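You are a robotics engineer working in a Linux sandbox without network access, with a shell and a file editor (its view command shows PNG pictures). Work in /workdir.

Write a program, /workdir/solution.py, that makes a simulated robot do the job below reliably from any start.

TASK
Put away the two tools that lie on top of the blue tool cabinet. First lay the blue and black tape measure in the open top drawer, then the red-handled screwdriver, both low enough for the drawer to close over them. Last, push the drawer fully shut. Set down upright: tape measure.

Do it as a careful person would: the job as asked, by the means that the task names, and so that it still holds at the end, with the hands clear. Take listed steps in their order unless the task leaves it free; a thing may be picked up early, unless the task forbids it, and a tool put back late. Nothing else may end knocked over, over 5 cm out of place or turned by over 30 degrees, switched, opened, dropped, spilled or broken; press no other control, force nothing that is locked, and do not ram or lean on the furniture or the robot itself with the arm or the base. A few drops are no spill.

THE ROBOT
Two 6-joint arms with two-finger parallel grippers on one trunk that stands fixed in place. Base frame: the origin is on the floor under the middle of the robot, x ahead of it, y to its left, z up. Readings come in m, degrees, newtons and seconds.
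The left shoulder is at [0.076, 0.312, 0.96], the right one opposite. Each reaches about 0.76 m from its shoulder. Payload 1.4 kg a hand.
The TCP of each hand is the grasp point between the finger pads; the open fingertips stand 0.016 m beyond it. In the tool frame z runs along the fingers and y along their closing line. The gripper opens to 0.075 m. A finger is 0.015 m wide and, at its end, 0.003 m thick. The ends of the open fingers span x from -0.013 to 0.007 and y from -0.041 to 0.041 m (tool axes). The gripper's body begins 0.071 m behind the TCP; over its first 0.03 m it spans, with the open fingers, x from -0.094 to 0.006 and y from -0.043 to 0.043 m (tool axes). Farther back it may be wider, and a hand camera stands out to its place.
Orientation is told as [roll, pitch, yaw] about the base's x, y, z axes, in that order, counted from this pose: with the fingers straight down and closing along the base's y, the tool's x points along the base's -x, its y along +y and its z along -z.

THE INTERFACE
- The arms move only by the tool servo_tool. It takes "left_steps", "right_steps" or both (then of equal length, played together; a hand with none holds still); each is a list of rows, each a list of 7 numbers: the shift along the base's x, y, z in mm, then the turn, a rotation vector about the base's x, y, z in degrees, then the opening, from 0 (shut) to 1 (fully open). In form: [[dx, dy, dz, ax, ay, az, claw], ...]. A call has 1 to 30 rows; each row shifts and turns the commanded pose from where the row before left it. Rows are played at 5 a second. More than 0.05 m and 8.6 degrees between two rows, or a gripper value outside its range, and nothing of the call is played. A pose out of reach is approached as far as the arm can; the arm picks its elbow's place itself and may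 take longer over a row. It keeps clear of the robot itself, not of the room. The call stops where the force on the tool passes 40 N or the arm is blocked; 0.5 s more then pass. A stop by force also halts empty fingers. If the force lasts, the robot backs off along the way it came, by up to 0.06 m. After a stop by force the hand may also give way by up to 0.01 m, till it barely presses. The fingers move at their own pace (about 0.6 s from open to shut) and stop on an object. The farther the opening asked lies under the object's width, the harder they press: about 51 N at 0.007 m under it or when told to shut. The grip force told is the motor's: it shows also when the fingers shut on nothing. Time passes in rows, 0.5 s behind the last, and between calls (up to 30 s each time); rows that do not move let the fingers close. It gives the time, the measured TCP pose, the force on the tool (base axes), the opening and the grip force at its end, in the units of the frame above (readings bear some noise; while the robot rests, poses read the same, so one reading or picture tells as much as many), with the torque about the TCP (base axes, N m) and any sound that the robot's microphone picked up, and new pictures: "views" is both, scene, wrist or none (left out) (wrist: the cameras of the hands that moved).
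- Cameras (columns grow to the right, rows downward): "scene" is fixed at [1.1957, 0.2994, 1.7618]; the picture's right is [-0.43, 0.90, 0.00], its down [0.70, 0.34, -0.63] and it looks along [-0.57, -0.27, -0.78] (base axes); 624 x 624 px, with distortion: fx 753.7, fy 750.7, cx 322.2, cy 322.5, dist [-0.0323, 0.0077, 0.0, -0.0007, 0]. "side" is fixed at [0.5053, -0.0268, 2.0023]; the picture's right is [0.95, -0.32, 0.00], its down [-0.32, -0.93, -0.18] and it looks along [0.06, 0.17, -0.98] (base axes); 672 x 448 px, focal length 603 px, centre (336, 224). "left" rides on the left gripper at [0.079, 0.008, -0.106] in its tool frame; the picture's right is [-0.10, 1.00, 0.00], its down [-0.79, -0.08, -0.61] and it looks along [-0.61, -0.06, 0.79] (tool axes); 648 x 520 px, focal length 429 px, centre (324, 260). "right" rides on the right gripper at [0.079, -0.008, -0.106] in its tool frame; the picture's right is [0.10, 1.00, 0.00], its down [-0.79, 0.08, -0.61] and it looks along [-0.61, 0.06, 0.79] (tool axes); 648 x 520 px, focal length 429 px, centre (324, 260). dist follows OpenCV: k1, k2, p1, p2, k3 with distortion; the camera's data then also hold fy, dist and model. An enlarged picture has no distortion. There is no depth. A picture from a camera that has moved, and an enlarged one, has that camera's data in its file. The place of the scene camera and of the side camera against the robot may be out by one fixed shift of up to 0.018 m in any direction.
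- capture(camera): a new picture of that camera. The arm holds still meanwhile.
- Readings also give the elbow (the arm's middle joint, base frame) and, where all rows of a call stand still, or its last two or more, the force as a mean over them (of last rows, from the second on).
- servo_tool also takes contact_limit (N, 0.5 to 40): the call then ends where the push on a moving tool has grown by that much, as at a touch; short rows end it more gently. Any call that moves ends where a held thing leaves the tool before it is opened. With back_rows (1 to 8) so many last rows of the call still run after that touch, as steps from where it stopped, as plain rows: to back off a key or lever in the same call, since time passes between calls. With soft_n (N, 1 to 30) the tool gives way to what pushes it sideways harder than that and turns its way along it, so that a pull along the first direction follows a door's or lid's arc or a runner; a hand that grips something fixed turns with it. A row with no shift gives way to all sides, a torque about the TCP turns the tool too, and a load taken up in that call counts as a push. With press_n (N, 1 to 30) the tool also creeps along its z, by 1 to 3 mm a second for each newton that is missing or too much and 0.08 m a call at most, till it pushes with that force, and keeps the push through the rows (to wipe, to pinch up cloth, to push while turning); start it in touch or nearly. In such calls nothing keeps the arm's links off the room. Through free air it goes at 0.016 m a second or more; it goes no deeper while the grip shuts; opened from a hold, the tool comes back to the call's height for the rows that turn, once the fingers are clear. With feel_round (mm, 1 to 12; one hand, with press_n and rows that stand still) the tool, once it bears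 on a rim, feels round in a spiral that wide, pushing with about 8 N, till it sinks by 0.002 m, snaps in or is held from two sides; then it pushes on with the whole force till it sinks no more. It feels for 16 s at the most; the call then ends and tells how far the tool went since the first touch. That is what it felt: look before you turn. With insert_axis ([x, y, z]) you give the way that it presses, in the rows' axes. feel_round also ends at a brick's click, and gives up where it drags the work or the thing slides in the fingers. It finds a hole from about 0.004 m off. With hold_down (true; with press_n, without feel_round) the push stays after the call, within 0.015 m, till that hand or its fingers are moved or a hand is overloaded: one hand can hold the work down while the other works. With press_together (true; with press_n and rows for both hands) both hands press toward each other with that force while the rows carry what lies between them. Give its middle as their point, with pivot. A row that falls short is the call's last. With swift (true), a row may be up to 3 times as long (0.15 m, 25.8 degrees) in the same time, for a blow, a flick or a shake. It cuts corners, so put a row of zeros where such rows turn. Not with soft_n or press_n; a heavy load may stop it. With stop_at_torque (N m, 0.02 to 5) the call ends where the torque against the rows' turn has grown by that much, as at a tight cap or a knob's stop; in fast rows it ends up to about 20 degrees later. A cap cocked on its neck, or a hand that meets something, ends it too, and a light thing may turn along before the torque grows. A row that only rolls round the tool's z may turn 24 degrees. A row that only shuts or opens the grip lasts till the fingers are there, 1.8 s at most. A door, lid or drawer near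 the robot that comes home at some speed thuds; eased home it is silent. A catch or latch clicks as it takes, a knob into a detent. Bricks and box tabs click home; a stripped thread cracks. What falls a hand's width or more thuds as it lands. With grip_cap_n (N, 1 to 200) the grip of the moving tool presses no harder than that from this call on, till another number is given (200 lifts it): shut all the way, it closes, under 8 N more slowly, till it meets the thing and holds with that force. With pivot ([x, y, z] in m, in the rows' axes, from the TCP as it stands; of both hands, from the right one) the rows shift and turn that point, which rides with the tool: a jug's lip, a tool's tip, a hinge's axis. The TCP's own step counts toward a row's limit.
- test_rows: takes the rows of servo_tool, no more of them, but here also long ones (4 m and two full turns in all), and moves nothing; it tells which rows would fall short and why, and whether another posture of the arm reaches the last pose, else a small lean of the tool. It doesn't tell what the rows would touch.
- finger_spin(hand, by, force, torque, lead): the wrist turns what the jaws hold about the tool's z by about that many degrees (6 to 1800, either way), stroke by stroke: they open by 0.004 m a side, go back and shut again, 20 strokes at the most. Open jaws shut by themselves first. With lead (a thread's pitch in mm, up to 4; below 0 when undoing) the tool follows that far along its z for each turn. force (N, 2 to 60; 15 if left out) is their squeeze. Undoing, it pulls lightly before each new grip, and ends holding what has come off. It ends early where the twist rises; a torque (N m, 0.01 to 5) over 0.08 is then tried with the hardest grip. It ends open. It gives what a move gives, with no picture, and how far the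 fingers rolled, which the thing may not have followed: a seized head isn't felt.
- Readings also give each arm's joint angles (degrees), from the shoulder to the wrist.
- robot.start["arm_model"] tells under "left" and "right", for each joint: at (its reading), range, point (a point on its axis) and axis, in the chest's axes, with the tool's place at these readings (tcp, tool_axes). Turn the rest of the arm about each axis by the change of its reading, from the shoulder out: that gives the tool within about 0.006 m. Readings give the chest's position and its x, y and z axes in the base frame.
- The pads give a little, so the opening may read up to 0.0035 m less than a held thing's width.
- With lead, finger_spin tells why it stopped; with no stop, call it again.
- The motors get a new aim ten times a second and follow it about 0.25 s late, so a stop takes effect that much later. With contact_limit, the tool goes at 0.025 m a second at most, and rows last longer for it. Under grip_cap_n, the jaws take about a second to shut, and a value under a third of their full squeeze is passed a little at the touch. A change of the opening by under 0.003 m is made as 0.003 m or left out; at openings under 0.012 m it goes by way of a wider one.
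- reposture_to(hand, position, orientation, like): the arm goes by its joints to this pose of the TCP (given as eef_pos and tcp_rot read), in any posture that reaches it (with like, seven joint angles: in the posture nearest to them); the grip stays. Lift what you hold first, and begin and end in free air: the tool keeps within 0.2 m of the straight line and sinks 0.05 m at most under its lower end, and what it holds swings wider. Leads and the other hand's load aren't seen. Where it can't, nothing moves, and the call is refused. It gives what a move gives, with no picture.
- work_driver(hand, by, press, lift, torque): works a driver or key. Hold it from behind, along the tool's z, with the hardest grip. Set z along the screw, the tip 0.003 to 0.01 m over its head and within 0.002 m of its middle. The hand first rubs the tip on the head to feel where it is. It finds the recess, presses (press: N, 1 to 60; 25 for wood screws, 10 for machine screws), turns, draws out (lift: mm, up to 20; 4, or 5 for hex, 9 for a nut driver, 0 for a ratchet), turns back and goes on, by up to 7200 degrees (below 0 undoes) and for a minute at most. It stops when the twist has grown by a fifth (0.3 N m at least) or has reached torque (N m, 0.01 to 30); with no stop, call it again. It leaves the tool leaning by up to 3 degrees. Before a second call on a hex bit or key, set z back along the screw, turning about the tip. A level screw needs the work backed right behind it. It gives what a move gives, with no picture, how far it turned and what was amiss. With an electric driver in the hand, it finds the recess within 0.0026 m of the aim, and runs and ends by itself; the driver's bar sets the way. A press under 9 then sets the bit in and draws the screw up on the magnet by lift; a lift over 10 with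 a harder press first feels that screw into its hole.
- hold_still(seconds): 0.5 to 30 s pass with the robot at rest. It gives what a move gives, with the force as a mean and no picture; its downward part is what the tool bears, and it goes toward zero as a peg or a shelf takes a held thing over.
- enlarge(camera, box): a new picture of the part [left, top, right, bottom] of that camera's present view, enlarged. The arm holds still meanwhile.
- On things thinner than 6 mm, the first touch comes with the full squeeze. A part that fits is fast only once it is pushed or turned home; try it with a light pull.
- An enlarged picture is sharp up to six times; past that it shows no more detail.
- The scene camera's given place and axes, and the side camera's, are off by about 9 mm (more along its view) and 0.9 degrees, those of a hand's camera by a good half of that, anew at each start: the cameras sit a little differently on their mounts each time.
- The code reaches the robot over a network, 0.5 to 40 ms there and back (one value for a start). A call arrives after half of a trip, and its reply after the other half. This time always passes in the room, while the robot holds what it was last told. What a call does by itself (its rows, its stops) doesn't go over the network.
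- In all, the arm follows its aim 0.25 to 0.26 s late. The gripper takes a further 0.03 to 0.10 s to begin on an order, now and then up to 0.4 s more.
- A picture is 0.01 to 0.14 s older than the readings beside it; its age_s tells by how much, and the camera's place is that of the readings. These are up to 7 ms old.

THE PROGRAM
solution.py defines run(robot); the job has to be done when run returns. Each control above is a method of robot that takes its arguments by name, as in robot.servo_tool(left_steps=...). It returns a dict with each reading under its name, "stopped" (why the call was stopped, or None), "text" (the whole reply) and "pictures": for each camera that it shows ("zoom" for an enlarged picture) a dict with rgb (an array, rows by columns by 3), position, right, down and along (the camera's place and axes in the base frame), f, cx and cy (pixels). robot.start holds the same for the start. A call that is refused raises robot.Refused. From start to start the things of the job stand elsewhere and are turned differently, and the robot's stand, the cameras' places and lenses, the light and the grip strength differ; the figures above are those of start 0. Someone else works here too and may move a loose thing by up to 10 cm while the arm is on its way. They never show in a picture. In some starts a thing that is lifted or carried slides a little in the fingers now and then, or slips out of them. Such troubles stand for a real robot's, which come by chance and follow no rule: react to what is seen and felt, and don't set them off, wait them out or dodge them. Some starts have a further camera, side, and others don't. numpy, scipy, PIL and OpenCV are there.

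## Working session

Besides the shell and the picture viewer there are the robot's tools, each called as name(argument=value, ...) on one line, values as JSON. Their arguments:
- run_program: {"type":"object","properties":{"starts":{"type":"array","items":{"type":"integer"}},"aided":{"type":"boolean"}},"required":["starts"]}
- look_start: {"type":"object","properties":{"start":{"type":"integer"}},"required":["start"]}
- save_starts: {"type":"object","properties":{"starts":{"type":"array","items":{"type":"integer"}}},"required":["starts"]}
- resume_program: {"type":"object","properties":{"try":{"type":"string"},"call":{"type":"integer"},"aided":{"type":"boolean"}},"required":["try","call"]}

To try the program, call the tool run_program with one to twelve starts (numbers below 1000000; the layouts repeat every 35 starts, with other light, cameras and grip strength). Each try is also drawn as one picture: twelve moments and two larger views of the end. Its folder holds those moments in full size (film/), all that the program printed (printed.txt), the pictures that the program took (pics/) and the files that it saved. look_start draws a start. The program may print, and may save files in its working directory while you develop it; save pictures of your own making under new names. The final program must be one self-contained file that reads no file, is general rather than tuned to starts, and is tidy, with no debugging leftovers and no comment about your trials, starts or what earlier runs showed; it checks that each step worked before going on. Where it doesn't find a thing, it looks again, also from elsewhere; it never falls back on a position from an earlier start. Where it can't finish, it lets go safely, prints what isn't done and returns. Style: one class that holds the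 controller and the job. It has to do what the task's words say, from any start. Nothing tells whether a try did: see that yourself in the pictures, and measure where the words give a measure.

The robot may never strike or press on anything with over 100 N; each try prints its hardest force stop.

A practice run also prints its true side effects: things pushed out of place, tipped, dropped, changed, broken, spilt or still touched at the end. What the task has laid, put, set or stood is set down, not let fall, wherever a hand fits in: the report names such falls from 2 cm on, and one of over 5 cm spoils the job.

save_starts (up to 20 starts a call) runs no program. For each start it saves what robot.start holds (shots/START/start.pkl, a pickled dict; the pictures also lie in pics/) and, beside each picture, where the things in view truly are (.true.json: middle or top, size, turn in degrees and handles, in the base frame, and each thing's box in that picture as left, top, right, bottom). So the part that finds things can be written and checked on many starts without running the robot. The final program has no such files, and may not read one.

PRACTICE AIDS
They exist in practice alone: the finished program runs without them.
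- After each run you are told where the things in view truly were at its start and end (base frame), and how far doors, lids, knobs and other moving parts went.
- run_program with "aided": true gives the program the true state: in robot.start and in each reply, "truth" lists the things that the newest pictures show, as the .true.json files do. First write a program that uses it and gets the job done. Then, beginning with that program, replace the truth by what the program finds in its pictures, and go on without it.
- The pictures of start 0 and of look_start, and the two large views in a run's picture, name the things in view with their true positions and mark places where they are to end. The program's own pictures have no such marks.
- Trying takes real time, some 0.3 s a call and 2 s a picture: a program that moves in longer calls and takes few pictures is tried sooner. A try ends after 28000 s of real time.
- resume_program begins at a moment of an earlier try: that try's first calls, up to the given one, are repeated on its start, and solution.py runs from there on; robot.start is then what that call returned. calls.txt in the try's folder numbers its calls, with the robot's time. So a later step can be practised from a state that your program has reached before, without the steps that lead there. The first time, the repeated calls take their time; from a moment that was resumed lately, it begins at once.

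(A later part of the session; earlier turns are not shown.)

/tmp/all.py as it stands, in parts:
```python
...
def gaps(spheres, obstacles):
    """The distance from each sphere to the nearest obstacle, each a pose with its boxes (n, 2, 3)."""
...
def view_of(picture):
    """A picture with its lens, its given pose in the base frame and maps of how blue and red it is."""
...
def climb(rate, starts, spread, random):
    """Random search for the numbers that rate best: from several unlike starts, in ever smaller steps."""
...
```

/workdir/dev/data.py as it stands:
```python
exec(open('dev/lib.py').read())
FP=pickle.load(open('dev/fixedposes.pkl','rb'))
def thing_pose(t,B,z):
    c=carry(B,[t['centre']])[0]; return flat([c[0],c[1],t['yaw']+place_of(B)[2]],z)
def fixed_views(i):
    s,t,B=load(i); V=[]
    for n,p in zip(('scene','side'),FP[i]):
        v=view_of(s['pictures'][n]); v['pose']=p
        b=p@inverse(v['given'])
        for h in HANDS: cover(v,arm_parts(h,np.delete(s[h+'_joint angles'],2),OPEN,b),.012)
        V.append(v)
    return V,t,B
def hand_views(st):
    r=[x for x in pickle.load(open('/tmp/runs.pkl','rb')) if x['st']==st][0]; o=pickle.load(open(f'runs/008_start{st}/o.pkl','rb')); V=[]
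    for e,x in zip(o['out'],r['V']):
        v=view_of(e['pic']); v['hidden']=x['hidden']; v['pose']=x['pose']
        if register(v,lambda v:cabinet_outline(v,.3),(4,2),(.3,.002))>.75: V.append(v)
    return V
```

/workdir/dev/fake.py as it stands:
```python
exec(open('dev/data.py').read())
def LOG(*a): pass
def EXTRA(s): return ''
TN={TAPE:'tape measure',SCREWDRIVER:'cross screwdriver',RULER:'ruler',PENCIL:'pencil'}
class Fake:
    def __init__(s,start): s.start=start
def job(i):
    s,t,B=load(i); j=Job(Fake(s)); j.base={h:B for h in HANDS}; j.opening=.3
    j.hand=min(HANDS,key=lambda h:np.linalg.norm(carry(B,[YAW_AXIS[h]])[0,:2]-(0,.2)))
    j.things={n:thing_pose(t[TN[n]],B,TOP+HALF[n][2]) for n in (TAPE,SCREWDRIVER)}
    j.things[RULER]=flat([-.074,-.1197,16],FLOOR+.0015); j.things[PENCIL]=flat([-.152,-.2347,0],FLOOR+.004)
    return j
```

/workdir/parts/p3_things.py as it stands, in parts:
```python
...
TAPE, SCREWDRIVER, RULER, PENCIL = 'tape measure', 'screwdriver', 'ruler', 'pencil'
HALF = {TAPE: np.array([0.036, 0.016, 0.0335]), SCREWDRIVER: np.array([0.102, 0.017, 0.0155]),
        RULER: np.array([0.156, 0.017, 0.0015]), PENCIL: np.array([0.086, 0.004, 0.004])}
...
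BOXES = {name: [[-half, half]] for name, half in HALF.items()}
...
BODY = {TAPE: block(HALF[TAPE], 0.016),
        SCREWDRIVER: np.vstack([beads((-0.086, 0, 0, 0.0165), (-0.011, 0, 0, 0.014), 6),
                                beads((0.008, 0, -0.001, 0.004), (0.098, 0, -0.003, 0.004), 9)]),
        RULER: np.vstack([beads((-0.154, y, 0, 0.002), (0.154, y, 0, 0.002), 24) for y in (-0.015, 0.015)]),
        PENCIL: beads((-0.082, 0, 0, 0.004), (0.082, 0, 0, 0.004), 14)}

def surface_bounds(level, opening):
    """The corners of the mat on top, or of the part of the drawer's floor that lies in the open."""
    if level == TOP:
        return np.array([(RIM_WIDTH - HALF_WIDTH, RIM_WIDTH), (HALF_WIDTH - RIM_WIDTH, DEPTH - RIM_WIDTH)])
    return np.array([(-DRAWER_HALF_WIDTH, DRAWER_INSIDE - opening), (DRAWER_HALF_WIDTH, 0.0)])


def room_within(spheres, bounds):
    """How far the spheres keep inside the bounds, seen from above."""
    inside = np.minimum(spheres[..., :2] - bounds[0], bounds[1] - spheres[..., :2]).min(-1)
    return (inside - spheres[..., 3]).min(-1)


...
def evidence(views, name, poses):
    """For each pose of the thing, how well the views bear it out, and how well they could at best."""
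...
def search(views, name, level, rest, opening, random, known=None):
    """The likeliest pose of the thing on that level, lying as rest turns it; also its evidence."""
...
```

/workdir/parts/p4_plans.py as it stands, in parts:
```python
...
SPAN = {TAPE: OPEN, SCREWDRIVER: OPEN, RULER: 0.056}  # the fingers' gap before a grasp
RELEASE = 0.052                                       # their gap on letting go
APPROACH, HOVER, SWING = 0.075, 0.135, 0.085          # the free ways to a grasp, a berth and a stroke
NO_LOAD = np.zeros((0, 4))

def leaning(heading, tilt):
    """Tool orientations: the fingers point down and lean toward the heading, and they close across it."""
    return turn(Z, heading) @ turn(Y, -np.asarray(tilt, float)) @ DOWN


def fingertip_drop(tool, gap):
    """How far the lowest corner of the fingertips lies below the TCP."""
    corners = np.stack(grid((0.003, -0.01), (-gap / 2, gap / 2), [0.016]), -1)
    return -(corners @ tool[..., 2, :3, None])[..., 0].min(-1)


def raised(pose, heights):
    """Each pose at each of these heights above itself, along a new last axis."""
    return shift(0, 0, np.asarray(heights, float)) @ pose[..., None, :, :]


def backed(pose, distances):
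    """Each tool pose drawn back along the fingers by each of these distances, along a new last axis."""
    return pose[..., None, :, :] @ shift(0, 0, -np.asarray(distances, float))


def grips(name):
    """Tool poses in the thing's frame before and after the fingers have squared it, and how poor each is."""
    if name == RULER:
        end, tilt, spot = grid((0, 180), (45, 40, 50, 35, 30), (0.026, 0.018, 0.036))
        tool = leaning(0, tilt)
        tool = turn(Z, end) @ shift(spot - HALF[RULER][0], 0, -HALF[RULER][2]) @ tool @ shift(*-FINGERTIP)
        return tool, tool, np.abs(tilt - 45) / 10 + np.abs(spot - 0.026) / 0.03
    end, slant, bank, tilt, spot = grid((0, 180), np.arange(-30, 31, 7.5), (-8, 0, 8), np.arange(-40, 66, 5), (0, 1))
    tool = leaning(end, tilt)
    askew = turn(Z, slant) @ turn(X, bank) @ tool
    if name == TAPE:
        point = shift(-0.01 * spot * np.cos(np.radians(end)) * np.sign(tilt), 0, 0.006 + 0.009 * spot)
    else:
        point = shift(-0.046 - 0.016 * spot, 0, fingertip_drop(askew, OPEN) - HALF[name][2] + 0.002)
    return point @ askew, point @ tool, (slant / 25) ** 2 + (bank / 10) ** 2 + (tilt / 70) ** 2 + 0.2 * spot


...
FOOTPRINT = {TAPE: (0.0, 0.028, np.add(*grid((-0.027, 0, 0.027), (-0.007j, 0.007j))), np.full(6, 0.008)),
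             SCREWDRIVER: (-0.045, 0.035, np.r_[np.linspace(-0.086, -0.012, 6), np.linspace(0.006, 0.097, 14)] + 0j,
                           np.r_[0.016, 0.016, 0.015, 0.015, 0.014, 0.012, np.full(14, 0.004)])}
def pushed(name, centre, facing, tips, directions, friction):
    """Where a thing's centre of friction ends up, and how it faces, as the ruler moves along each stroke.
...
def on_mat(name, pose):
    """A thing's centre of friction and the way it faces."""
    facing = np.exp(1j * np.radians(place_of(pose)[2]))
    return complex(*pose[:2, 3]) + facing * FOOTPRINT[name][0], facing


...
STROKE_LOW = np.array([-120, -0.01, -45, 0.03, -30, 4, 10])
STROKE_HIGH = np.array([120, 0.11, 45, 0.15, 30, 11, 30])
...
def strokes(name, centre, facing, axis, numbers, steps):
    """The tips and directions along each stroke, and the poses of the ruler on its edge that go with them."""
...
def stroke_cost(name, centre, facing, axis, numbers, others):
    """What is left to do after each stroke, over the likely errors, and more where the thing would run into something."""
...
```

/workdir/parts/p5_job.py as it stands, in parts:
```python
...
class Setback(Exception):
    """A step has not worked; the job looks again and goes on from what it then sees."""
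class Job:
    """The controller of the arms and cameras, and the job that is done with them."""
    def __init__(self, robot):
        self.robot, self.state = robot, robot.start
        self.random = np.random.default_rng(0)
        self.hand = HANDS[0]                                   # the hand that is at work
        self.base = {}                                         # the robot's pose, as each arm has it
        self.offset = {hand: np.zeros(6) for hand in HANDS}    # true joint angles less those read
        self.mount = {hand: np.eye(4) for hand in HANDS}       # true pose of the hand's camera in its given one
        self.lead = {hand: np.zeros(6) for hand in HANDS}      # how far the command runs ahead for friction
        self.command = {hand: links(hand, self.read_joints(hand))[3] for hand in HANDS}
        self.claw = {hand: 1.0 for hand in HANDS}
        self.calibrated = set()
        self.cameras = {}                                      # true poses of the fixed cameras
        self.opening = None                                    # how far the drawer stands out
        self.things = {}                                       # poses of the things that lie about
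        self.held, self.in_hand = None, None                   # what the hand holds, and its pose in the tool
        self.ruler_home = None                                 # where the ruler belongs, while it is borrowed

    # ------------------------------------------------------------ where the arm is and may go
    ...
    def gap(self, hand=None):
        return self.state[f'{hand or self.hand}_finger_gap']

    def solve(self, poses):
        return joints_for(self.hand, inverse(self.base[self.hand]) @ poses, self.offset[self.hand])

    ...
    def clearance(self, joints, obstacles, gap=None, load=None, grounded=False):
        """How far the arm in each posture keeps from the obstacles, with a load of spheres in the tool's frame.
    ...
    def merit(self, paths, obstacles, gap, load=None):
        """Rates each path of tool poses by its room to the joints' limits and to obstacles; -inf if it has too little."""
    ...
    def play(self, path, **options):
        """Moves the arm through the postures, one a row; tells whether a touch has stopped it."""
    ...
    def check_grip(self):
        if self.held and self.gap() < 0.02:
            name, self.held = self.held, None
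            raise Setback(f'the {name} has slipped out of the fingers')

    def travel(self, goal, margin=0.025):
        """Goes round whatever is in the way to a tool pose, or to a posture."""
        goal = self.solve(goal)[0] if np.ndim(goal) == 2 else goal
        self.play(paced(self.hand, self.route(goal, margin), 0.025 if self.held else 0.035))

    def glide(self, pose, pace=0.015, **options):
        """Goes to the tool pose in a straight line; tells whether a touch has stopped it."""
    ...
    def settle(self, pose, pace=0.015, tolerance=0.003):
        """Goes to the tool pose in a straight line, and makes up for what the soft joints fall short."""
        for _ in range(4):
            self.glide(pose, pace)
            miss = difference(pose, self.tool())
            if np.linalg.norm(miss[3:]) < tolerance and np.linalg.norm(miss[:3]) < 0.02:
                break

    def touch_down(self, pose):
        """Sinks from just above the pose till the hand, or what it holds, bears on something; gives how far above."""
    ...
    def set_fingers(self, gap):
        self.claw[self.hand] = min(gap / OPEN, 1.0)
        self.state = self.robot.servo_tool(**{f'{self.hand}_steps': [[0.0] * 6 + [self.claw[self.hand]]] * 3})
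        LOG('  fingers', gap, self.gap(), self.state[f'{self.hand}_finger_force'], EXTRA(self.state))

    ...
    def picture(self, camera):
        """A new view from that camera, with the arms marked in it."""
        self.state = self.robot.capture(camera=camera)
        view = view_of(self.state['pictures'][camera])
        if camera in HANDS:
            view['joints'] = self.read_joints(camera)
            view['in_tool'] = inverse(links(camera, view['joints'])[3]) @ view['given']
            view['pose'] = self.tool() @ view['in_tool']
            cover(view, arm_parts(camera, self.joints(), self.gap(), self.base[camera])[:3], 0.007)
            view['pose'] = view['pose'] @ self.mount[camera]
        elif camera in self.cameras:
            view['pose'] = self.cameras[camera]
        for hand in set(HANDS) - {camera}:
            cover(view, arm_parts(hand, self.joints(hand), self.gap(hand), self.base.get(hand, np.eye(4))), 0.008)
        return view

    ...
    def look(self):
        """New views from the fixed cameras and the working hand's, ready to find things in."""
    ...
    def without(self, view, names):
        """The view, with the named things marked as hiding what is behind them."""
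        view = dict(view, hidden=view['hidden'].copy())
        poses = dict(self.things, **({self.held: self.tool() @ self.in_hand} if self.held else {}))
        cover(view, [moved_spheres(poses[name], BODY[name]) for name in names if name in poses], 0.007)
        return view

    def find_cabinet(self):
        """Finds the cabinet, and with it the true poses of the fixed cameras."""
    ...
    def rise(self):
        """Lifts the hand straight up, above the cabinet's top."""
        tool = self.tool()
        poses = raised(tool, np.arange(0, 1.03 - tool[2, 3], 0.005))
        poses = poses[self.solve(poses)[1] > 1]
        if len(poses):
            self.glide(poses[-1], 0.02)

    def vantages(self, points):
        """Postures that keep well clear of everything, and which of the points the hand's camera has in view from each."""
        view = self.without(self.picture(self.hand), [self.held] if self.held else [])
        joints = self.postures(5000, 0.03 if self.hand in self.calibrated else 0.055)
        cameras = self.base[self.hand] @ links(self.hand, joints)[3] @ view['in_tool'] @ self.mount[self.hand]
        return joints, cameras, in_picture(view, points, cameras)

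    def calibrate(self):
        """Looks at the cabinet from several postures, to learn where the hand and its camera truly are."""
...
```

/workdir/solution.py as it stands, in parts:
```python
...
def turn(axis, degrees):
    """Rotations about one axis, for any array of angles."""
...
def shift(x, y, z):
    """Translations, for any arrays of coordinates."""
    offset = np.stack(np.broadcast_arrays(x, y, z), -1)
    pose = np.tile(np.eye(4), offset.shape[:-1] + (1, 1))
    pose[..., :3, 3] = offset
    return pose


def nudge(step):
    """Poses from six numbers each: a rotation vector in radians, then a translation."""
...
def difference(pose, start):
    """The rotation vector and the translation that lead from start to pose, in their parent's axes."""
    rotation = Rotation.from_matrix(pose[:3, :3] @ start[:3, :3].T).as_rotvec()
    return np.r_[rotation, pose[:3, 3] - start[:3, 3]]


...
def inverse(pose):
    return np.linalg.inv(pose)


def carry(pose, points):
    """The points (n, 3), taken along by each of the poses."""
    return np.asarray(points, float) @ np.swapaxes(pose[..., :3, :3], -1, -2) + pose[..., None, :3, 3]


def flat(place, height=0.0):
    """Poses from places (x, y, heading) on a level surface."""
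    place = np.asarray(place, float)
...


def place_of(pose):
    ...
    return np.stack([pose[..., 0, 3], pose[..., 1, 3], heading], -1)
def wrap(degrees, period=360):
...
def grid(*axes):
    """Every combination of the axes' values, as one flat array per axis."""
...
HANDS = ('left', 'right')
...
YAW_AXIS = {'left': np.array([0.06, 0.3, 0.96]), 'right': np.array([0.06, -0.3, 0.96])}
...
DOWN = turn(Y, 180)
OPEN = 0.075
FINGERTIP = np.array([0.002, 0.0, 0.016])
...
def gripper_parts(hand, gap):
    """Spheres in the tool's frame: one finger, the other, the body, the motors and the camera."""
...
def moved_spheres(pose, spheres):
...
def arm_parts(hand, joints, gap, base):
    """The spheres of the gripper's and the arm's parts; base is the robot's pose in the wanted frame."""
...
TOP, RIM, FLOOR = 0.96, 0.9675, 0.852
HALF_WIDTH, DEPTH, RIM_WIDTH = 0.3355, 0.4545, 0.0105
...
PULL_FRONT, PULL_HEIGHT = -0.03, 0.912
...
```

```bash
cd /workdir; export OMP_NUM_THREADS=1 OPENBLAS_NUM_THREADS=1
python3 - <<'E'
s=open('parts/p4_plans.py').read()
s=s.replace('''APPROACH, HOVER, SWING = 0.075, 0.135, 0.085          # the free ways to a grasp, a berth and a stroke
''','''APPROACH, HOVER = 0.075, 0.135                        # the straight ways to a grasp and down into the drawer
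''')
s=s.replace('''def grips(name):''','''def apart(poses, pose):
    """How far the gripper has to go from the pose to each of the poses."""
    points = [(0, 0, 0), (0.08, 0, -0.12), (-0.08, 0, -0.07)]
    return np.linalg.norm(carry(poses, points) - carry(pose, points), axis=-1).max(-1)


def grips(name):''')
s=s.replace('''        end, tilt, spot = grid((0, 180), (45, 40, 50, 35, 30), (0.026, 0.018, 0.036))
        tool = leaning(0, tilt)
        tool = turn(Z, end) @ shift(spot - HALF[RULER][0], 0, -HALF[RULER][2]) @ tool @ shift(*-FINGERTIP)
''','''        tilt, spot = grid((45, 40, 50, 35, 30), (0.026, 0.018, 0.036, 0.05))
        tool = shift(spot - HALF[RULER][0], 0, -HALF[RULER][2]) @ leaning(0, tilt) @ shift(*-FINGERTIP)
''')
open('parts/p4_plans.py','w').write(s)
s=open('parts/p3_things.py').read()
s=s.replace('''def surface_bounds(''','''LEAST = {TAPE: (120, 0.45), SCREWDRIVER: (200, 0.5), RULER: (400, 0.3), PENCIL: (60, 0.15)}  # evidence, and its share


def surface_bounds(''').replace(''' 14)}


LEAST''',''' 14)}
LEAST''')
open('parts/p3_things.py','w').write(s)
E
cat > parts/p6_job.py <<'E'

    # ------------------------------------------------------------ finding things

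    def axis(self):
        return complex(*carry(self.base[self.hand], [YAW_AXIS[self.hand]])[0, :2])

    def spot(self, views, name):
        """Looks for the thing in the views, on the top and in the drawer, and notes its pose; tells whether it is seen."""
        views = [self.without(view, {TAPE, RULER, self.held} - {name}) for view in views]
        known = self.things.get(name)
        levels = (FLOOR,) if name in (RULER, PENCIL) and self.ruler_home is None else (TOP, FLOOR)
        found = [search(views, name, level, np.eye(4), self.opening, self.random, known) for level in levels]
        pose, score, possible = max(found, key=lambda one: one[1])
        if known is not None:
            before = np.ravel(evidence(views, name, known[None]))
            if before[0] > 0.985 * score - 5:
                pose, score, possible = known, *before
        seen = score > max(LEAST[name][0], LEAST[name][1] * possible)
        LOG('spot', name, seen, round(score), round(score / (possible + 1), 2), pose is not None and np.r_[place_of(pose), pose[2, 3]].round(3), TRUTH(self, name, pose))
        if seen:
            if name == RULER and abs(complex(*carry(pose, [(0.1, 0, 0)])[0, :2]) - self.axis()) < abs(complex(*pose[:2, 3]) - self.axis()):
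                pose = pose @ turn(Z, 180)
            self.things[name] = pose
        return seen

    def inspect(self, views):
        """Finds how the held thing sits in the fingers, in which it may slide and pivot."""
        views = [self.without(view, {TAPE}) for view in views]
        tool, scale = self.tool(), np.r_[np.radians((1, 6, 1)), 0.006, 0.002, 0.006]
        possible = evidence(views, self.held, (tool @ self.in_hand)[None])[1][0]

        def rate(steps):
            prior = np.log1p(steps ** 2).sum(1) + 0.3 * (steps[:, [0, 2, 4]] ** 2).sum(1)
            return evidence(views, self.held, tool @ nudge(steps * scale) @ self.in_hand)[0] - 0.012 * possible * prior

        starts = self.random.normal(size=(800, 6)) * (1, 2, 1, 1, 1, 1) * np.linspace(0, 1.5, 800)[:, None]
        best = climb(rate, starts, np.full(6, 0.4), self.random)
        LOG('inspect', round(possible), (rate(np.array([0 * best, best])) / (possible + 1)).round(2), (best * scale * np.repeat([57.3, 1000], 3)).round(1), TRUTH(self, self.held, tool @ nudge(best * scale) @ self.in_hand))
        if rate(best[None])[0] > max(LEAST[self.held][0], 0.15 * possible):
            self.in_hand = nudge(best * scale) @ self.in_hand

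    def survey(self, *needed):
        """Looks at where everything is; while a needed thing is not seen, looks again from elsewhere."""
        for attempt in range(6):
            views = self.look()
            self.check_grip()
            if self.held in (RULER, SCREWDRIVER):
                self.inspect(views)
            seen = {name for name in (RULER, TAPE, SCREWDRIVER, PENCIL) if name != self.held and self.spot(views, name)}
            missing = [name for name in needed if name not in seen]
            if not missing:
                return
            self.look_elsewhere(missing[0] if attempt < 2 else None)
        raise Setback(f'the {missing[0]} is nowhere to be seen')

    def look_elsewhere(self, name):
        """Moves the hand's camera to a new view of where the thing was last seen, or else of the top or the drawer."""
        if name in self.things:
            points = carry(self.things[name], BODY[name][:, :3])
        else:
            level = self.random.choice((TOP, FLOOR))
            points = np.c_[self.random.uniform(*surface_bounds(level, self.opening), (40, 2)), np.full(40, level)]
        joints, cameras, seen = self.vantages(points)
        height = np.clip(cameras[:, 2, 3] - points[0, 2], 0, 0.2)
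        novelty = np.minimum(np.abs(joints - self.joints()).max(1), 25)
        self.travel(joints[(seen.mean(1) * height * novelty * self.random.uniform(0.8, 1, len(joints))).argmax()])

    # ------------------------------------------------------------ planning

    def staying(self, starts):
        """A bonus, up to one, for plans that start where the hand already is."""
        return np.clip(1.5 - apart(starts, self.tool()) / 0.04, 0, 1)

    def grasps(self, name):
        """The grips that the arm can take on the thing: their ways in, the thing's poses in the tool, and ratings."""
        pose, (before, after, cost) = self.things[name], grips(name)
        tools, obstacles = pose @ before, self.obstacles([name])
        if name == RULER:
            paths = raised(tools, (0.08, 0, 0.04, 0.12, 0.16))
        else:
            paths = np.concatenate([backed(tools, (APPROACH, 0, APPROACH / 2)), raised(tools, [0.03])], 1)
            obstacles.append((pose, BOXES[name]))
        rating = self.merit(paths, obstacles, SPAN[name], NO_LOAD) - cost
        possible = np.isfinite(rating)
        return paths[possible, :2], inverse(after[possible]), rating[possible]

    def berths(self, name, in_hand):
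        """The poses in the drawer at which the arm can set the thing down, best first, and their ratings.

        The tape measure needs bare floor to stand on; the screwdriver may lie across the ruler if it must."""
        bounds = surface_bounds(FLOOR, self.opening)
        places = grid(*(np.arange(low + 0.03, high - 0.03, 0.015) for low, high in bounds.T), np.arange(0, 360, 10))
        poses = flat(np.transpose(places), FLOOR + HALF[name][2])
        poses = poses[self.solve(raised(poses @ inverse(in_hand), (0, HOVER)))[1].min(1) > 3]
        spheres, ignored = moved_spheres(poses, BODY[name]), [name] + [RULER] * (name == SCREWDRIVER)
        room = {other: gaps(spheres, [(pose, BOXES[other])]).min(-1) for other, pose in self.things.items()}
        free = np.min([room_within(spheres, bounds)] + [room[other] for other in room if other not in ignored], 0)
        chosen = np.flatnonzero(free > 0.011)
        chosen = chosen[::len(chosen) // 1500 + 1]
        tools, load = poses[chosen] @ inverse(in_hand), moved_spheres(in_hand, BODY[name])
        rating = self.merit(raised(tools, np.linspace(0, HOVER, 4)), self.obstacles(ignored), RELEASE, load)
        if RULER in room:
            rating += 200 * np.clip(room[RULER][chosen], 0, 0.004)
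        order = np.argsort(-rating)[:np.isfinite(rating).sum()]
        return poses[chosen[order]], rating[order]

    def room_left(self, poses):
        """For each berth of the tape measure, how well the arm can then take the ruler and lay down the screwdriver."""
        later = []
        if RULER in self.things:
            paths, in_hand, rating = self.grasps(RULER)
            later.append((RULER, paths[:, 1], in_hand, rating))
        for end in (0, 180):
            in_hand = inverse(shift(-0.046, 0, 0) @ leaning(end, 45))
            berths, rating = (values[:300:4] for values in self.berths(SCREWDRIVER, in_hand))
            later.append((SCREWDRIVER, berths @ inverse(in_hand), in_hand, rating))
        total = np.zeros(len(poses))
        for name, tools, in_hand, rating in later:
            parts = arm_parts(self.hand, self.solve(tools)[0], RELEASE, self.base[self.hand])
            spheres = np.concatenate(parts[:5] + [moved_spheres(tools @ in_hand, BODY[name])], -2)
            room = np.array([gaps(spheres, [(pose, BOXES[TAPE])]).min(-1) for pose in poses])
            total += (rating + 80 * np.minimum(room, 0.03) - 4 * (room < 0.012)).max(1, initial=-1)
        return total

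    def plan_grasp(self, name):
        paths, in_hand, rating = self.grasps(name)
        if not len(paths):
            raise Setback(f'the {name} cannot be grasped where it lies')
        best = (rating + 0.6 * self.staying(paths[:, 0])).argmax()
        return paths[best, 0], paths[best, 1], in_hand[best]

    def plan_berth(self):
        poses, rating = self.berths(self.held, self.in_hand)
        if not len(poses):
            raise Setback(f'there is no room for the {self.held} in the drawer')
        starts = shift(0, 0, HOVER) @ poses @ inverse(self.in_hand)
        rating = rating + 0.6 * self.staying(starts)
        if self.held == TAPE:
            rating += self.room_left(poses)
        return starts[rating.argmax()], poses[rating.argmax()]

    def plan_return(self):
        """Plans to lay what is held where it was taken from; the ruler, where it belongs."""
        home = self.ruler_home if self.held == RULER else self.taken_from
        x, y, heading = grid(*[np.linspace(-1, 1, 7)] * 3)
        poses = home @ flat(np.c_[0.021 * x, 0.021 * y, 9 * heading])
        paths = raised(poses @ inverse(self.in_hand), np.linspace(0, TOP + 0.055 - home[2, 3], 5))
        rating = self.merit(paths, self.obstacles(), RELEASE) - 1.5 * (x ** 2 + y ** 2 + heading ** 2)
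        if not np.isfinite(rating.max()):
            raise Setback(f'the {self.held} cannot be laid back')
        return paths[rating.argmax(), -1], poses[rating.argmax()]

    def plan_stroke(self, name):
        """Plans the stroke of the ruler that brings the thing nearest to a grasp."""
        centre, facing = on_mat(name, self.things[name])
        axis, obstacles, above = self.axis(), self.obstacles([name]), shift(0, 0, 2 * HALF[name][2] + 0.015)
        others = [(pose, BOXES[other]) for other, pose in self.things.items() if other != name]

        def tool_poses(numbers, steps):
            return strokes(name, centre, facing, axis, numbers, steps)[2] @ inverse(self.in_hand)

        def rate(numbers):
            tools = tool_poses(numbers, 4)
            paths = np.concatenate([tools, above @ tools[:, [0, -1]]], 1)
            rating = 0.01 * (self.merit(paths, obstacles, self.gap()) + self.staying(paths[:, -2]))
            fits = np.flatnonzero(np.isfinite(rating))
            room = self.clearance(self.solve(tools[fits, 0])[0], [(self.things[name], BOXES[name])], load=NO_LOAD)
            rating[fits] -= stroke_cost(name, centre, facing, axis, numbers[fits], others) + (room < 0.02)
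            return rating

        starts = self.random.uniform(STROKE_LOW, STROKE_HIGH, (30000, len(STROKE_LOW)))
        starts = np.vstack([self.stroke, starts[self.solve(tool_poses(starts, 2))[1].min(1) > 3][:1500]])
        self.stroke = climb(rate, starts, (STROKE_HIGH - STROKE_LOW) * (0.04, 0.1, 0.15, 0.15, 0.15, 0.2, 0.2), self.random)
        self.stroke = np.clip(self.stroke, STROKE_LOW, STROKE_HIGH)
        if rate(self.stroke[None])[0] < -1:
            raise Setback(f'the ruler does not reach the {name}')
        tools = tool_poses(self.stroke[None], int(self.stroke[3] / 0.005) + 2)[0]
        LOG('stroke', self.stroke.round(3), rate(self.stroke[None]).round(3), PREDICT(self, name))
        return above @ tools[0], tools

    def plan_push(self):
        """Plans how the shut fingers push the drawer's pull home: tool poses at its start and end, and a rating."""
        x, swing, first_tilt, last_tilt = grid(np.arange(-0.26, 0.27, 0.04), np.arange(-60, 61, 15), *[np.arange(0, 61, 10)] * 2)
        rating, ends = -np.abs(first_tilt - last_tilt) / 60 - np.abs(x), []
        for opening, tilt in ((self.opening, first_tilt), (0, last_tilt)):
            heading = np.degrees(np.angle(x + 1j * (PULL_FRONT - opening) - self.axis())) + swing
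            tool = leaning(heading, tilt)
            tool = shift(x, 0, PULL_HEIGHT - 0.017 + fingertip_drop(tool, 0)) @ tool
            ends.append(shift(0, PULL_FRONT - opening - finger_front(self.hand, tool), 0) @ tool)
            rating += 0.7 * np.sin(np.radians(heading))
        steps = np.array([difference(last, first) for first, last in zip(*ends)])
        merits = []
        for share in np.linspace(0, 1, 4):
            tools = shift(0, -0.025, 0) @ nudge(share * steps * np.repeat((1, 0), 3))
            tools[:, :3, :3] = tools[:, :3, :3] @ ends[0][:, :3, :3]
            tools[:, :3, 3] += ends[0][:, :3, 3] + share * steps[:, 3:]
            paths = np.stack([tools, shift(0, 0.01, 0) @ tools], 1)
            merits.append(self.merit(paths, self.obstacles(self.stowed, (1 - share) * self.opening), 0))
        rating += np.min(merits, 0)
        return ends[0][rating.argmax()], ends[1][rating.argmax()], rating.max()

    # ------------------------------------------------------------ the steps

    def line_up(self, plan, *needed):
        """Goes to where the plan starts, then looks and plans anew, till it still starts there; gives the rest of it."""
        for attempt in range(5):
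            start, *rest = plan()
            if attempt and apart(start, self.tool()) < 0.04:
                self.settle(start)
                return rest
            self.travel(start)
            self.settle(start, tolerance=0.006)
            self.survey(*needed)
        raise Setback('things keep changing their places')

    def pick(self, name):
        self.set_fingers(SPAN[name])
        tool, in_hand = self.line_up(lambda: self.plan_grasp(name), name)
        start = self.tool()
        if name == RULER:
            self.settle(shift(0, 0, 0.018) @ tool, tolerance=0.002)
            self.touch_down(tool)
        else:
            self.settle(tool, 0.01, 0.002)
        self.set_fingers(0)
        if abs(self.gap() - 0.031) > 0.006:
            self.set_fingers(SPAN[name])
            self.glide(start)
            raise Setback(f'the fingers have missed the {name}')
        self.held, self.in_hand, self.taken_from = name, in_hand, self.things.pop(name)
        if name == RULER and self.ruler_home is None:
            self.ruler_home = self.taken_from
        LOG('picked', name, TRUTH(self, name, self.tool() @ self.in_hand))
        self.glide(shift(0, 0, 0.03) @ tool, 0.008)
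        if name == RULER:
            self.glide(shift(0, 0, 0.16) @ tool)

    def set_down(self, plan):
        """Carries what is held to the pose that the plan gives, and lets go of it once it bears on the surface."""
        name, (pose,) = self.held, self.line_up(plan)
        start, tool = self.tool(), pose @ inverse(self.in_hand)
        self.settle(shift(0, 0, 0.02) @ tool, 0.012, 0.002)
        if self.touch_down(tool) > 0.015:
            self.glide(start)
            raise Setback(f'something is in the way of the {name}')
        self.held, self.things[name] = None, pose
        self.set_fingers(RELEASE)
        self.glide(shift(0, 0, 0.04) @ self.tool(), 0.008)
        self.glide(start)

    def rake(self, name):
        """Draws the thing nearer with one stroke of the ruler."""
        (tools,) = self.line_up(lambda: self.plan_stroke(name), name)
        self.settle(tools[0], 0.01, 0.002)
        LOG('at stroke', TRUTH(self, RULER, self.tool() @ self.in_hand))
        for part in np.array_split(tools[1:], len(tools) // 10 + 1):
            self.play(self.solve(part)[0])
            LOG('in stroke', TRUTH(self, RULER, self.tool() @ self.in_hand), TRUTH(self, name, self.things[name]))
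        self.glide(tools[-4], 0.006)
        self.glide(shift(0, 0, 2 * HALF[name][2] + 0.015) @ tools[-4])

    def stow(self, name):
        """Takes the next step toward having the thing in the drawer; tells whether it is there."""
        if self.held == name:
            self.set_down(self.plan_berth)
            return False
        self.survey(name, *[RULER] * (self.ruler_home is not None and not self.held))
        if self.ruler_home is not None and not self.held:
            away = place_of(inverse(self.ruler_home) @ self.things[RULER])
            if np.hypot(*away[:2]) < 0.04 and abs(away[2]) < 20 and self.things[RULER][2, 3] < TOP:
                self.ruler_home = None
            else:
                self.pick(RULER)
                return False
        inside = self.things[name][2, 3] < TOP
        ease = self.grasps(name)[2].max(initial=-np.inf)
        LOG('stow', name, inside, round(ease, 2))
        if self.held:
            if inside or ease > 1.2:
                self.set_down(self.plan_return)
            else:
                self.rake(name)
        elif inside:
            self.stowed.append(name)
            return True
        elif ease > 0:
            self.pick(name)
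        else:
            self.survey(RULER)
            self.pick(RULER)
        return False

    def shut_drawer(self):
        """Pushes the drawer shut with the hand that does it best; tells whether it is shut."""
        ratings = {}
        for self.hand in HANDS:
            ratings[self.hand] = self.plan_push()[2] + (self.hand in self.calibrated)
        LOG('push', ratings)
        self.hand = max(ratings, key=ratings.get)
        if self.hand not in self.calibrated:
            self.calibrate()
        first, last, rating = self.plan_push()
        if not np.isfinite(rating):
            raise Setback('the drawer cannot be reached')
        self.set_fingers(0)
        self.travel(shift(0, -0.03, 0) @ first)
        self.settle(shift(0, -0.02, 0) @ first)
        self.glide(shift(0, -0.03, 0) @ last, 0.008)
        touched = self.glide(shift(0, 0.06, 0) @ last, 0.004, contact_limit=15)
        short = last[1, 3] - self.tool()[1, 3]
        LOG('pushed', touched, round(short, 4))
        self.glide(shift(0, -0.05, 0) @ self.tool())
        self.rise()
        self.opening = max(short, 0)
        return short < 0.008

    def get_ready(self):
        """Finds the cabinet, frees the hands, and calibrates the one that is nearer to the top."""
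        self.find_cabinet()
        distances = {}
        for self.hand in HANDS:
            distances[self.hand] = abs(self.axis() - 0.5j * DEPTH)
            if self.clearance(self.joints(), self.obstacles()[:2]) < 0.06:
                self.rise()
        self.hand = min(distances, key=distances.get)
        self.calibrate()
        return True

    def persist(self, step, *arguments):
        """Repeats the step till it tells that its work is done."""
        setbacks = []
        for _ in range(40):
            try:
                if step(*arguments):
                    return
            except (Setback, self.robot.Refused) as setback:
                setbacks.append(setback)
                print(f'Trying again, as {setback}.')
                LOG('SETBACK', setback)
                if len(setbacks) > 5:
                    raise Setback(setback) from None
        raise Setback('it takes too many attempts')

    def work(self):
        try:
            self.persist(self.get_ready)
            self.persist(self.stow, TAPE)
            self.persist(self.stow, SCREWDRIVER)
            self.persist(self.shut_drawer)
            print('Both tools are in the drawer, and it is shut.')
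        except Setback as setback:
            print(f'Not finished, as {setback}.')


def run(robot):
    Job(robot).work()
E
python3 - <<'E'
s=open('/workdir/parts/p5_job.py').read()
s=s.replace('''        self.ruler_home = None                                 # where the ruler belongs, while it is borrowed
''','''        self.taken_from = None                                 # where that lay
        self.ruler_home = None                                 # where the ruler belongs, while it is borrowed
        self.stroke = STROKE_LOW                               # the stroke that was planned last
        self.stowed = []
''')
open('/workdir/parts/p5_job.py','w').write(s)
s=open('/workdir/parts/p4_plans.py').read()
s=s.replace('''def raised(pose''','''def finger_front(hand, tool):
    """How far the shut fingers reach ahead of the TCP, into the cabinet, at the height of the drawer's pull."""
    spheres = np.vstack(gripper_parts(hand, 0)[:2])
    spheres = moved_spheres(tool, np.linspace(spheres[:-1], spheres[1:], 5).reshape(-1, 4))
    level = np.abs(spheres[..., 2] - PULL_HEIGHT) < 0.011
    return np.where(level, spheres[..., 1] + spheres[..., 3] - tool[..., None, 1, 3], -0.03).max(-1)


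def raised(pose''')
open('/workdir/parts/p4_plans.py','w').write(s)
E
cat > dev/log.py <<'E'
np.set_printoptions(suppress=True,linewidth=250)
_LOG=open('log.txt','w')
def LOG(*a): print(*a,file=_LOG,flush=True)
def EXTRA(s): return '%.0fs '%s['clock']+' '.join(l[:110] for l in s['text'].split('\n') if l.strip() and not l.startswith(('left_','right_','clock','chest','left joints','right joints')))[:200]
_TN={'tape measure':'tape measure','screwdriver':'cross screwdriver','ruler':'ruler','pencil':'pencil'}
def _things(s):
    t=s.get('truth')
    if t is None: return {}
    t=t['things'] if isinstance(t,dict) else t
    return {x['name']:x for x in t}
def TRUTH(j,name,pose):
    T0=_things(j.robot.start)
    if not T0 or pose is None: return ''
    d=T0['top tool cabinet drawer inside']; B=inverse(flat([*d['top'][:2],d['yaw']])@shift(0,.081,0))
    t=_things(j.state).get(_TN[name])
    if t is None: return '(no truth)'
    c=carry(B,[t['centre']])[0]; yaw=wrap(t['yaw']+place_of(B)[2])
    return 'TRUE %s yaw %.0f tilt %s foot %.4f | err mm %s yaw %.0f'%(c.round(3),yaw,t['tilt'],t['foot_top_z'][0],((pose[:3,3]-c)*1000).round(),wrap(place_of(pose)[2]-yaw,180))
def PREDICT(j,name):
    c,f=on_mat(name,j.things[name]); tips,dirs,_=strokes(name,c,f,j.axis(),j.stroke[None],50); out=[]
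    for mu in (.15,.5):
        cs,fs=pushed(name,c,f,tips,dirs,mu); m=cs[0,-1]-fs[0,-1]*FOOTPRINT[name][0]; out.append('(%.3f %.3f %.0f)'%(m.real,m.imag,np.degrees(np.angle(fs[0,-1]))))
    return 'predict '+' '.join(out)
E
cat >> dev/fake.py <<'E'
def TRUTH(*a): return ''
def PREDICT(*a): return ''
E
cat > dev/build.sh <<'E'
cd /workdir; cat parts/p*.py dev/log.py > solution.py; python3 -m py_compile solution.py && rm -rf __pycache__ && echo built
E
cat > dev/t_plan.py <<'E'
exec(open('dev/fake.py').read())
import time,sys
for i in (0,7,1,2,3,5,8):
    j=job(i); t0=time.time()
    if j.hand=='right': j.things[RULER]=j.things[RULER]@turn(Z,180)
    line='%d ruler %d'%(i,len(j.grasps(RULER)[2]))
    del j.things[TAPE]; j.held=TAPE; j.in_hand=inverse(shift(0,0,.01)@leaning(0,50))
    st,P=j.plan_berth(); j.things[TAPE]=P; j.held=None; line+=' tape %s %.1fs'%(place_of(P).round(2),time.time()-t0)
    r=j.grasps(RULER)[2]; line+=' ruler %d %.1f'%(len(r),r.max(initial=-9))
    for end in (0,180):
        for tilt in (20,45):
            tool=leaning(end,tilt); G=shift(-.046,0,fingertip_drop(tool,OPEN)-.0135)@tool
            P,r=j.berths(SCREWDRIVER,inverse(G)); line+='\n   %d %d: %d'%(end,tilt,len(r))+(' %.1f '%r[0]+str(place_of(P[0]).round(2)) if len(r) else '')
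    j.stowed=[TAPE,SCREWDRIVER]; 
    for j.hand in HANDS:
        t0=time.time(); a,b,r=j.plan_push(); line+='\n   push %s %.1f %s %s tilt %.0f %.0f head %.0f %.0f %.1fs'%(j.hand,r,a[:3,3].round(3),b[:3,3].round(3),np.degrees(np.arccos(-a[2,2])),np.degrees(np.arccos(-b[2,2])),place_of(a@DOWN)[2],place_of(b@DOWN)[2],time.time()-t0)
    print(line)
E
time python3 dev/t_plan.py; bash dev/build.sh
```

```text
0 ruler 6 tape [-0.1  -0.06 20.  ] 0.3s ruler 6 2.1
   0 20: 30 3.6 [ -0.18  -0.12 -20.  ]
   0 45: 82 3.5 [-0.16 -0.12  0.  ]
   180 20: 0
   180 45: 48 2.6 [ -0.16  -0.15 150.  ]
   push left -inf [-0.26  -0.342  0.911] [-0.26  -0.04   0.911] tilt 0 0 head -117 -92 0.5s
   push right 3.3 [-0.18  -0.355  0.908] [-0.18  -0.055  0.908] tilt 50 50 head 73 104 0.6s
7 ruler 12 tape [-0.1  -0.19  0.  ] 0.3s ruler 12 2.2
   0 20: 99 3.8 [-0.15 -0.09  0.  ]
   0 45: 187 3.5 [-0.16 -0.09  0.  ]
   180 20: 7 2.3 [ -0.24  -0.12 110.  ]
   180 45: 147 3.4 [  -0.13   -0.1  -160.  ]
   push left -inf [-0.26  -0.342  0.911] [-0.26  -0.04   0.911] tilt 0 0 head -114 -85 0.5s
   push right 3.3 [-0.18  -0.354  0.908] [-0.18  -0.055  0.908] tilt 50 50 head 64 92 0.6s
1 ruler 11 tape [  0.06  -0.22 -20.  ] 0.5s ruler 11 2.0
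   0 20: 850 3.8 [ 0.   -0.15 10.  ]
   0 45: 371 3.4 [-0.06 -0.07 20.  ]
   180 20: 625 3.8 [ -0.12  -0.16 170.  ]
   180 45: 974 3.4 [  0.05  -0.12 180.  ]
   push left 3.2 [-0.02  -0.35   0.908] [-0.02  -0.054  0.908] tilt 50 50 head 35 69 0.8s
   push right -inf [-0.26  -0.343  0.911] [-0.26  -0.045  0.911] tilt 0 0 head -43 -23 0.4s
2 ruler 16 tape [   0.     -0.22 -140.  ] 0.5s ruler 16 2.2
   0 20: 872 3.8 [  0.12  -0.12 150.  ]
   0 45: 297 3.5 [  0.17  -0.1  180.  ]
   180 20: 683 3.8 [ 0.17 -0.09 20.  ]
   180 45: 1034 3.4 [  0.14  -0.16 -30.  ]
   push left -inf [-0.26  -0.37   0.911] [-0.26  -0.07   0.911] tilt 0 0 head 94 79 0.4s
   push right 3.2 [ 0.06  -0.351  0.908] [ 0.06  -0.055  0.908] tilt 50 50 head 143 109 0.7s
3 ruler 12 tape [  0.05  -0.18 -20.  ] 0.5s ruler 12 2.2
   0 20: 636 3.8 [-0.06 -0.09  0.  ]
   0 45: 459 3.5 [-0.16 -0.09  0.  ]
   180 20: 426 3.8 [  -0.13   -0.18 -170.  ]
   180 45: 627 3.4 [  -0.12   -0.1  -160.  ]
   push left 3.2 [-0.06  -0.351  0.908] [-0.06  -0.055  0.908] tilt 50 50 head 37 71 0.7s
   push right -inf [-0.26  -0.345  0.911] [-0.26  -0.05   0.911] tilt 0 0 head -5 8 0.4s
5 ruler 12 tape [-0.07 -0.19  0.  ] 0.3s ruler 12 2.2
   0 20: 124 3.8 [-0.16 -0.12  0.  ]
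   0 45: 155 3.5 [-0.16 -0.1   0.  ]
   180 20: 0
   180 45: 154 3.4 [  -0.18   -0.12 -140.  ]
   push left 3.1 [-0.18  -0.353  0.909] [-0.18  -0.056  0.909] tilt 40 40 head 42 76 0.5s
   push right 3.6 [-0.02  -0.356  0.909] [-0.02  -0.056  0.909] tilt 40 40 head 80 98 0.8s
8 ruler 12 tape [-0.04 -0.19  0.  ] 0.3s ruler 12 2.2
   0 20: 161 3.8 [-0.16 -0.1  20.  ]
   0 45: 183 3.5 [-0.16 -0.12  0.  ]
   180 20: 8 3.1 [  -0.24   -0.15 -110.  ]
   180 45: 212 3.4 [  -0.13   -0.1  -160.  ]
   push left 3.3 [-0.14  -0.353  0.908] [-0.14  -0.055  0.908] tilt 50 50 head 59 91 0.6s
   push right 3.3 [-0.22  -0.355  0.906] [-0.22  -0.055  0.906] tilt 60 60 head 108 107 0.6s
built
real	0m13.750s
user	0m12.857s
sys	0m0.505s
```

run_program(starts=[7,12], aided=true)

```text
start 7: the program crashed; ended at 0 s after 1 calls; force stops 0; side effects: none; picture: runs/009_start7/film.png
truly, at the start (base frame, m): tape measure middle [0.502, 0.372, 0.993], turned -67.0 degrees; top tool cabinet drawer inside top [0.65, 0.101, 0.852], turned 0.0 degrees; cross screwdriver middle [0.708, 0.37, 0.975], turned 4.0 degrees; top tool cabinet drawer middle [0.65, 0.011, 0.872], slid to 0.3 (shut 0.0, open 0.375); pencil middle [0.498, -0.057, 0.856], turned 0.0 degrees; ruler middle [0.576, 0.058, 0.854], turned 16.0 degrees; hex key middle [0.476, 0.205, 0.855], turned 5.0 degrees
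truly, at the end (base frame, m): tape measure middle [0.502, 0.372, 0.993], turned -67.0 degrees; top tool cabinet drawer inside top [0.65, 0.101, 0.852], turned 0.0 degrees; cross screwdriver middle [0.708, 0.37, 0.975], turned 4.0 degrees; top tool cabinet drawer middle [0.65, 0.011, 0.872], slid to 0.3 (shut 0.0, open 0.375); pencil middle [0.498, -0.057, 0.856], turned 0.0 degrees; ruler middle [0.576, 0.058, 0.854], turned 16.0 degrees; hex key middle [0.476, 0.205, 0.855], turned 5.0 degrees
truly, parts that move: top tool cabinet drawer slides from 0 (shut) to 375 (open) mm: 300 at the start, 300 to 300 on the way, 300 at the end
Traceback (most recent call last):
  File "solution.py", line 1529, in run
    Job(robot).work()
    ~~~~~~~~~~~~~~~^^
  File "solution.py", line 1519, in work
    self.persist(self.get_ready)
    ~~~~~~~~~~~~^^^^^^^^^^^^^^^^
  File "solution.py", line 1507, in persist
    if step(*arguments):
       ~~~~^^^^^^^^^^^^
  File "solution.py", line 1492, in get_ready
    self.find_cabinet()
    ~~~~~~~~~~~~~~~~~^^
  File "solution.py", line 1074, in find_cabinet
    views, fits = [self.picture(camera) for camera in names], []
                   ~~~~~~~~~~~~^^^^^^^^
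  File "solution.py", line 1045, in picture
    cover(view, arm_parts(hand, self.joints(hand), self.gap(hand), self.base.get(hand, np.eye(4))), 0.008)
                                ~~~~~~~~~~~^^^^^^
  File "solution.py", line 876, in joints
    return self.read_joints(hand) + self.offset[hand]
           ~~~~~~~~~~~~~~~~^^^^^^
  File "solution.py", line 872, in read_joints
    return np.delete(np.array(self.state[f'{hand}_joint angles'], float), 2)
                              ~~~~~~~~~~^^^^^^^^^^^^^^^^^^^^^^^^
KeyError: 'left_joint angles'

start 12: the program crashed; ended at 0 s after 1 calls; force stops 0; side effects: none; picture: runs/009_start12/film.png
truly, at the start (base frame, m): tape measure middle [0.798, 0.334, 0.993], turned -39.0 degrees; top tool cabinet drawer inside top [0.672, 0.036, 0.852], turned -45.0 degrees; cross screwdriver middle [0.899, 0.205, 0.975], turned 7.0 degrees; top tool cabinet drawer middle [0.609, -0.027, 0.872], slid to 0.3 (shut 0.0, open 0.375); pencil middle [0.454, 0.032, 0.856], turned -45.0 degrees; hex key middle [0.623, 0.232, 0.855], turned -40.0 degrees; ruler middle [0.59, 0.058, 0.854], turned -29.0 degrees
truly, at the end (base frame, m): tape measure middle [0.798, 0.334, 0.993], turned -39.0 degrees; top tool cabinet drawer inside top [0.672, 0.036, 0.852], turned -45.0 degrees; cross screwdriver middle [0.899, 0.205, 0.975], turned 7.0 degrees; top tool cabinet drawer middle [0.609, -0.027, 0.872], slid to 0.3 (shut 0.0, open 0.375); pencil middle [0.454, 0.032, 0.856], turned -45.0 degrees; hex key middle [0.623, 0.232, 0.855], turned -40.0 degrees; ruler middle [0.59, 0.058, 0.854], turned -29.0 degrees
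truly, parts that move: top tool cabinet drawer slides from 0 (shut) to 375 (open) mm: 300 at the start, 300 to 300 on the way, 300 at the end
Traceback (most recent call last):
  File "solution.py", line 1529, in run
    Job(robot).work()
    ~~~~~~~~~~~~~~~^^
  File "solution.py", line 1519, in work
    self.persist(self.get_ready)
    ~~~~~~~~~~~~^^^^^^^^^^^^^^^^
  File "solution.py", line 1507, in persist
    if step(*arguments):
       ~~~~^^^^^^^^^^^^
  File "solution.py", line 1492, in get_ready
    self.find_cabinet()
    ~~~~~~~~~~~~~~~~~^^
  File "solution.py", line 1074, in find_cabinet
    views, fits = [self.picture(camera) for camera in names], []
                   ~~~~~~~~~~~~^^^^^^^^
  File "solution.py", line 1045, in picture
    cover(view, arm_parts(hand, self.joints(hand), self.gap(hand), self.base.get(hand, np.eye(4))), 0.008)
                                ~~~~~~~~~~~^^^^^^
  File "solution.py", line 876, in joints
    return self.read_joints(hand) + self.offset[hand]
           ~~~~~~~~~~~~~~~~^^^^^^
  File "solution.py", line 872, in read_joints
    return np.delete(np.array(self.state[f'{hand}_joint angles'], float), 2)
                              ~~~~~~~~~~^^^^^^^^^^^^^^^^^^^^^^^^
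KeyError: 'right_joint angles'
```

```bash
cd /workdir; python3 - <<'E'
s=open('parts/p5_job.py').read()
s=s.replace('''        self.state = self.robot.capture(camera=camera)
        view = view_of(self.state['pictures'][camera])
''','''        reply = self.robot.capture(camera=camera)
        LOGSTATE(self, reply)
        view = view_of(reply['pictures'][camera])
''')
open('parts/p5_job.py','w').write(s)
s=open('dev/log.py').read()
s=s.replace("t=_things(j.state).get(_TN[name])","t=_SEEN.get(_TN[name])")
s=s.replace("def TRUTH(j,name,pose):\n","_SEEN={}\ndef LOGSTATE(j,r):\n    _SEEN.update(_things(r))\ndef TRUTH(j,name,pose):\n    _SEEN.update(_things(j.state) if j.state.get('_new',1) else {}); j.state['_new']=0\n")
s=s.replace("def LOGSTATE(j,r):\n","def LOGSTATE(j,r):\n    j.state['_new']=0\n")
open('dev/log.py','w').write(s)
E
echo "def LOGSTATE(*a): pass" >> dev/fake.py; bash dev/build.sh
```

```text
built
```

run_program(starts=[7], aided=true)

```text
start 7: the program ran to its end; ended at 122 s after 79 calls; force stops 0; side effects: none; picture: runs/010_start7/film.png
truly, at the start (base frame, m): tape measure middle [0.502, 0.372, 0.993], turned -67.0 degrees; top tool cabinet drawer inside top [0.65, 0.101, 0.852], turned 0.0 degrees; cross screwdriver middle [0.708, 0.37, 0.975], turned 4.0 degrees; top tool cabinet drawer middle [0.65, 0.011, 0.872], slid to 0.3 (shut 0.0, open 0.375); pencil middle [0.498, -0.057, 0.856], turned 0.0 degrees; ruler middle [0.576, 0.058, 0.854], turned 16.0 degrees; hex key middle [0.476, 0.205, 0.855], turned 5.0 degrees
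truly, at the end (base frame, m): tape measure middle [0.485, 0.121, 0.886], turned 42.0 degrees; top tool cabinet drawer inside top [0.65, 0.101, 0.852], turned 0.0 degrees; cross screwdriver middle [0.617, -0.016, 0.867], turned -20.0 degrees; top tool cabinet drawer middle [0.65, 0.011, 0.872], slid to 0.3 (shut 0.0, open 0.375); ruler middle [0.576, 0.058, 0.854], turned 16.0 degrees; pencil middle [0.498, -0.057, 0.856], turned 0.0 degrees; hex key middle [0.476, 0.205, 0.855], turned 5.0 degrees; second tool cabinet drawer middle [0.65, 0.311, 0.779], slid to 0.0 (shut 0.0, open 0.375)
truly, parts that move: top tool cabinet drawer slides from 0 (shut) to 375 (open) mm: 300 at the start, 300 to 300 on the way, 300 at the end; second tool cabinet drawer slides from 0 (shut) to 375 (open) mm: 0 at the start, 0 to 0 on the way, 0 at the end; third tool cabinet drawer slides from 0 (shut) to 375 (open) mm: 0 at the start, 0 to 0 on the way, 0 at the end; fourth tool cabinet drawer slides from 0 (shut) to 375 (open) mm: 0 at the start, 0 to 0 on the way, 0 at the end
Trying again, as the drawer cannot be reached.
Trying again, as the drawer cannot be reached.
Trying again, as the drawer cannot be reached.
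Trying again, as the drawer cannot be reached.
Trying again, as the drawer cannot be reached.
Trying again, as the drawer cannot be reached.
Not finished, as the drawer cannot be reached.
```

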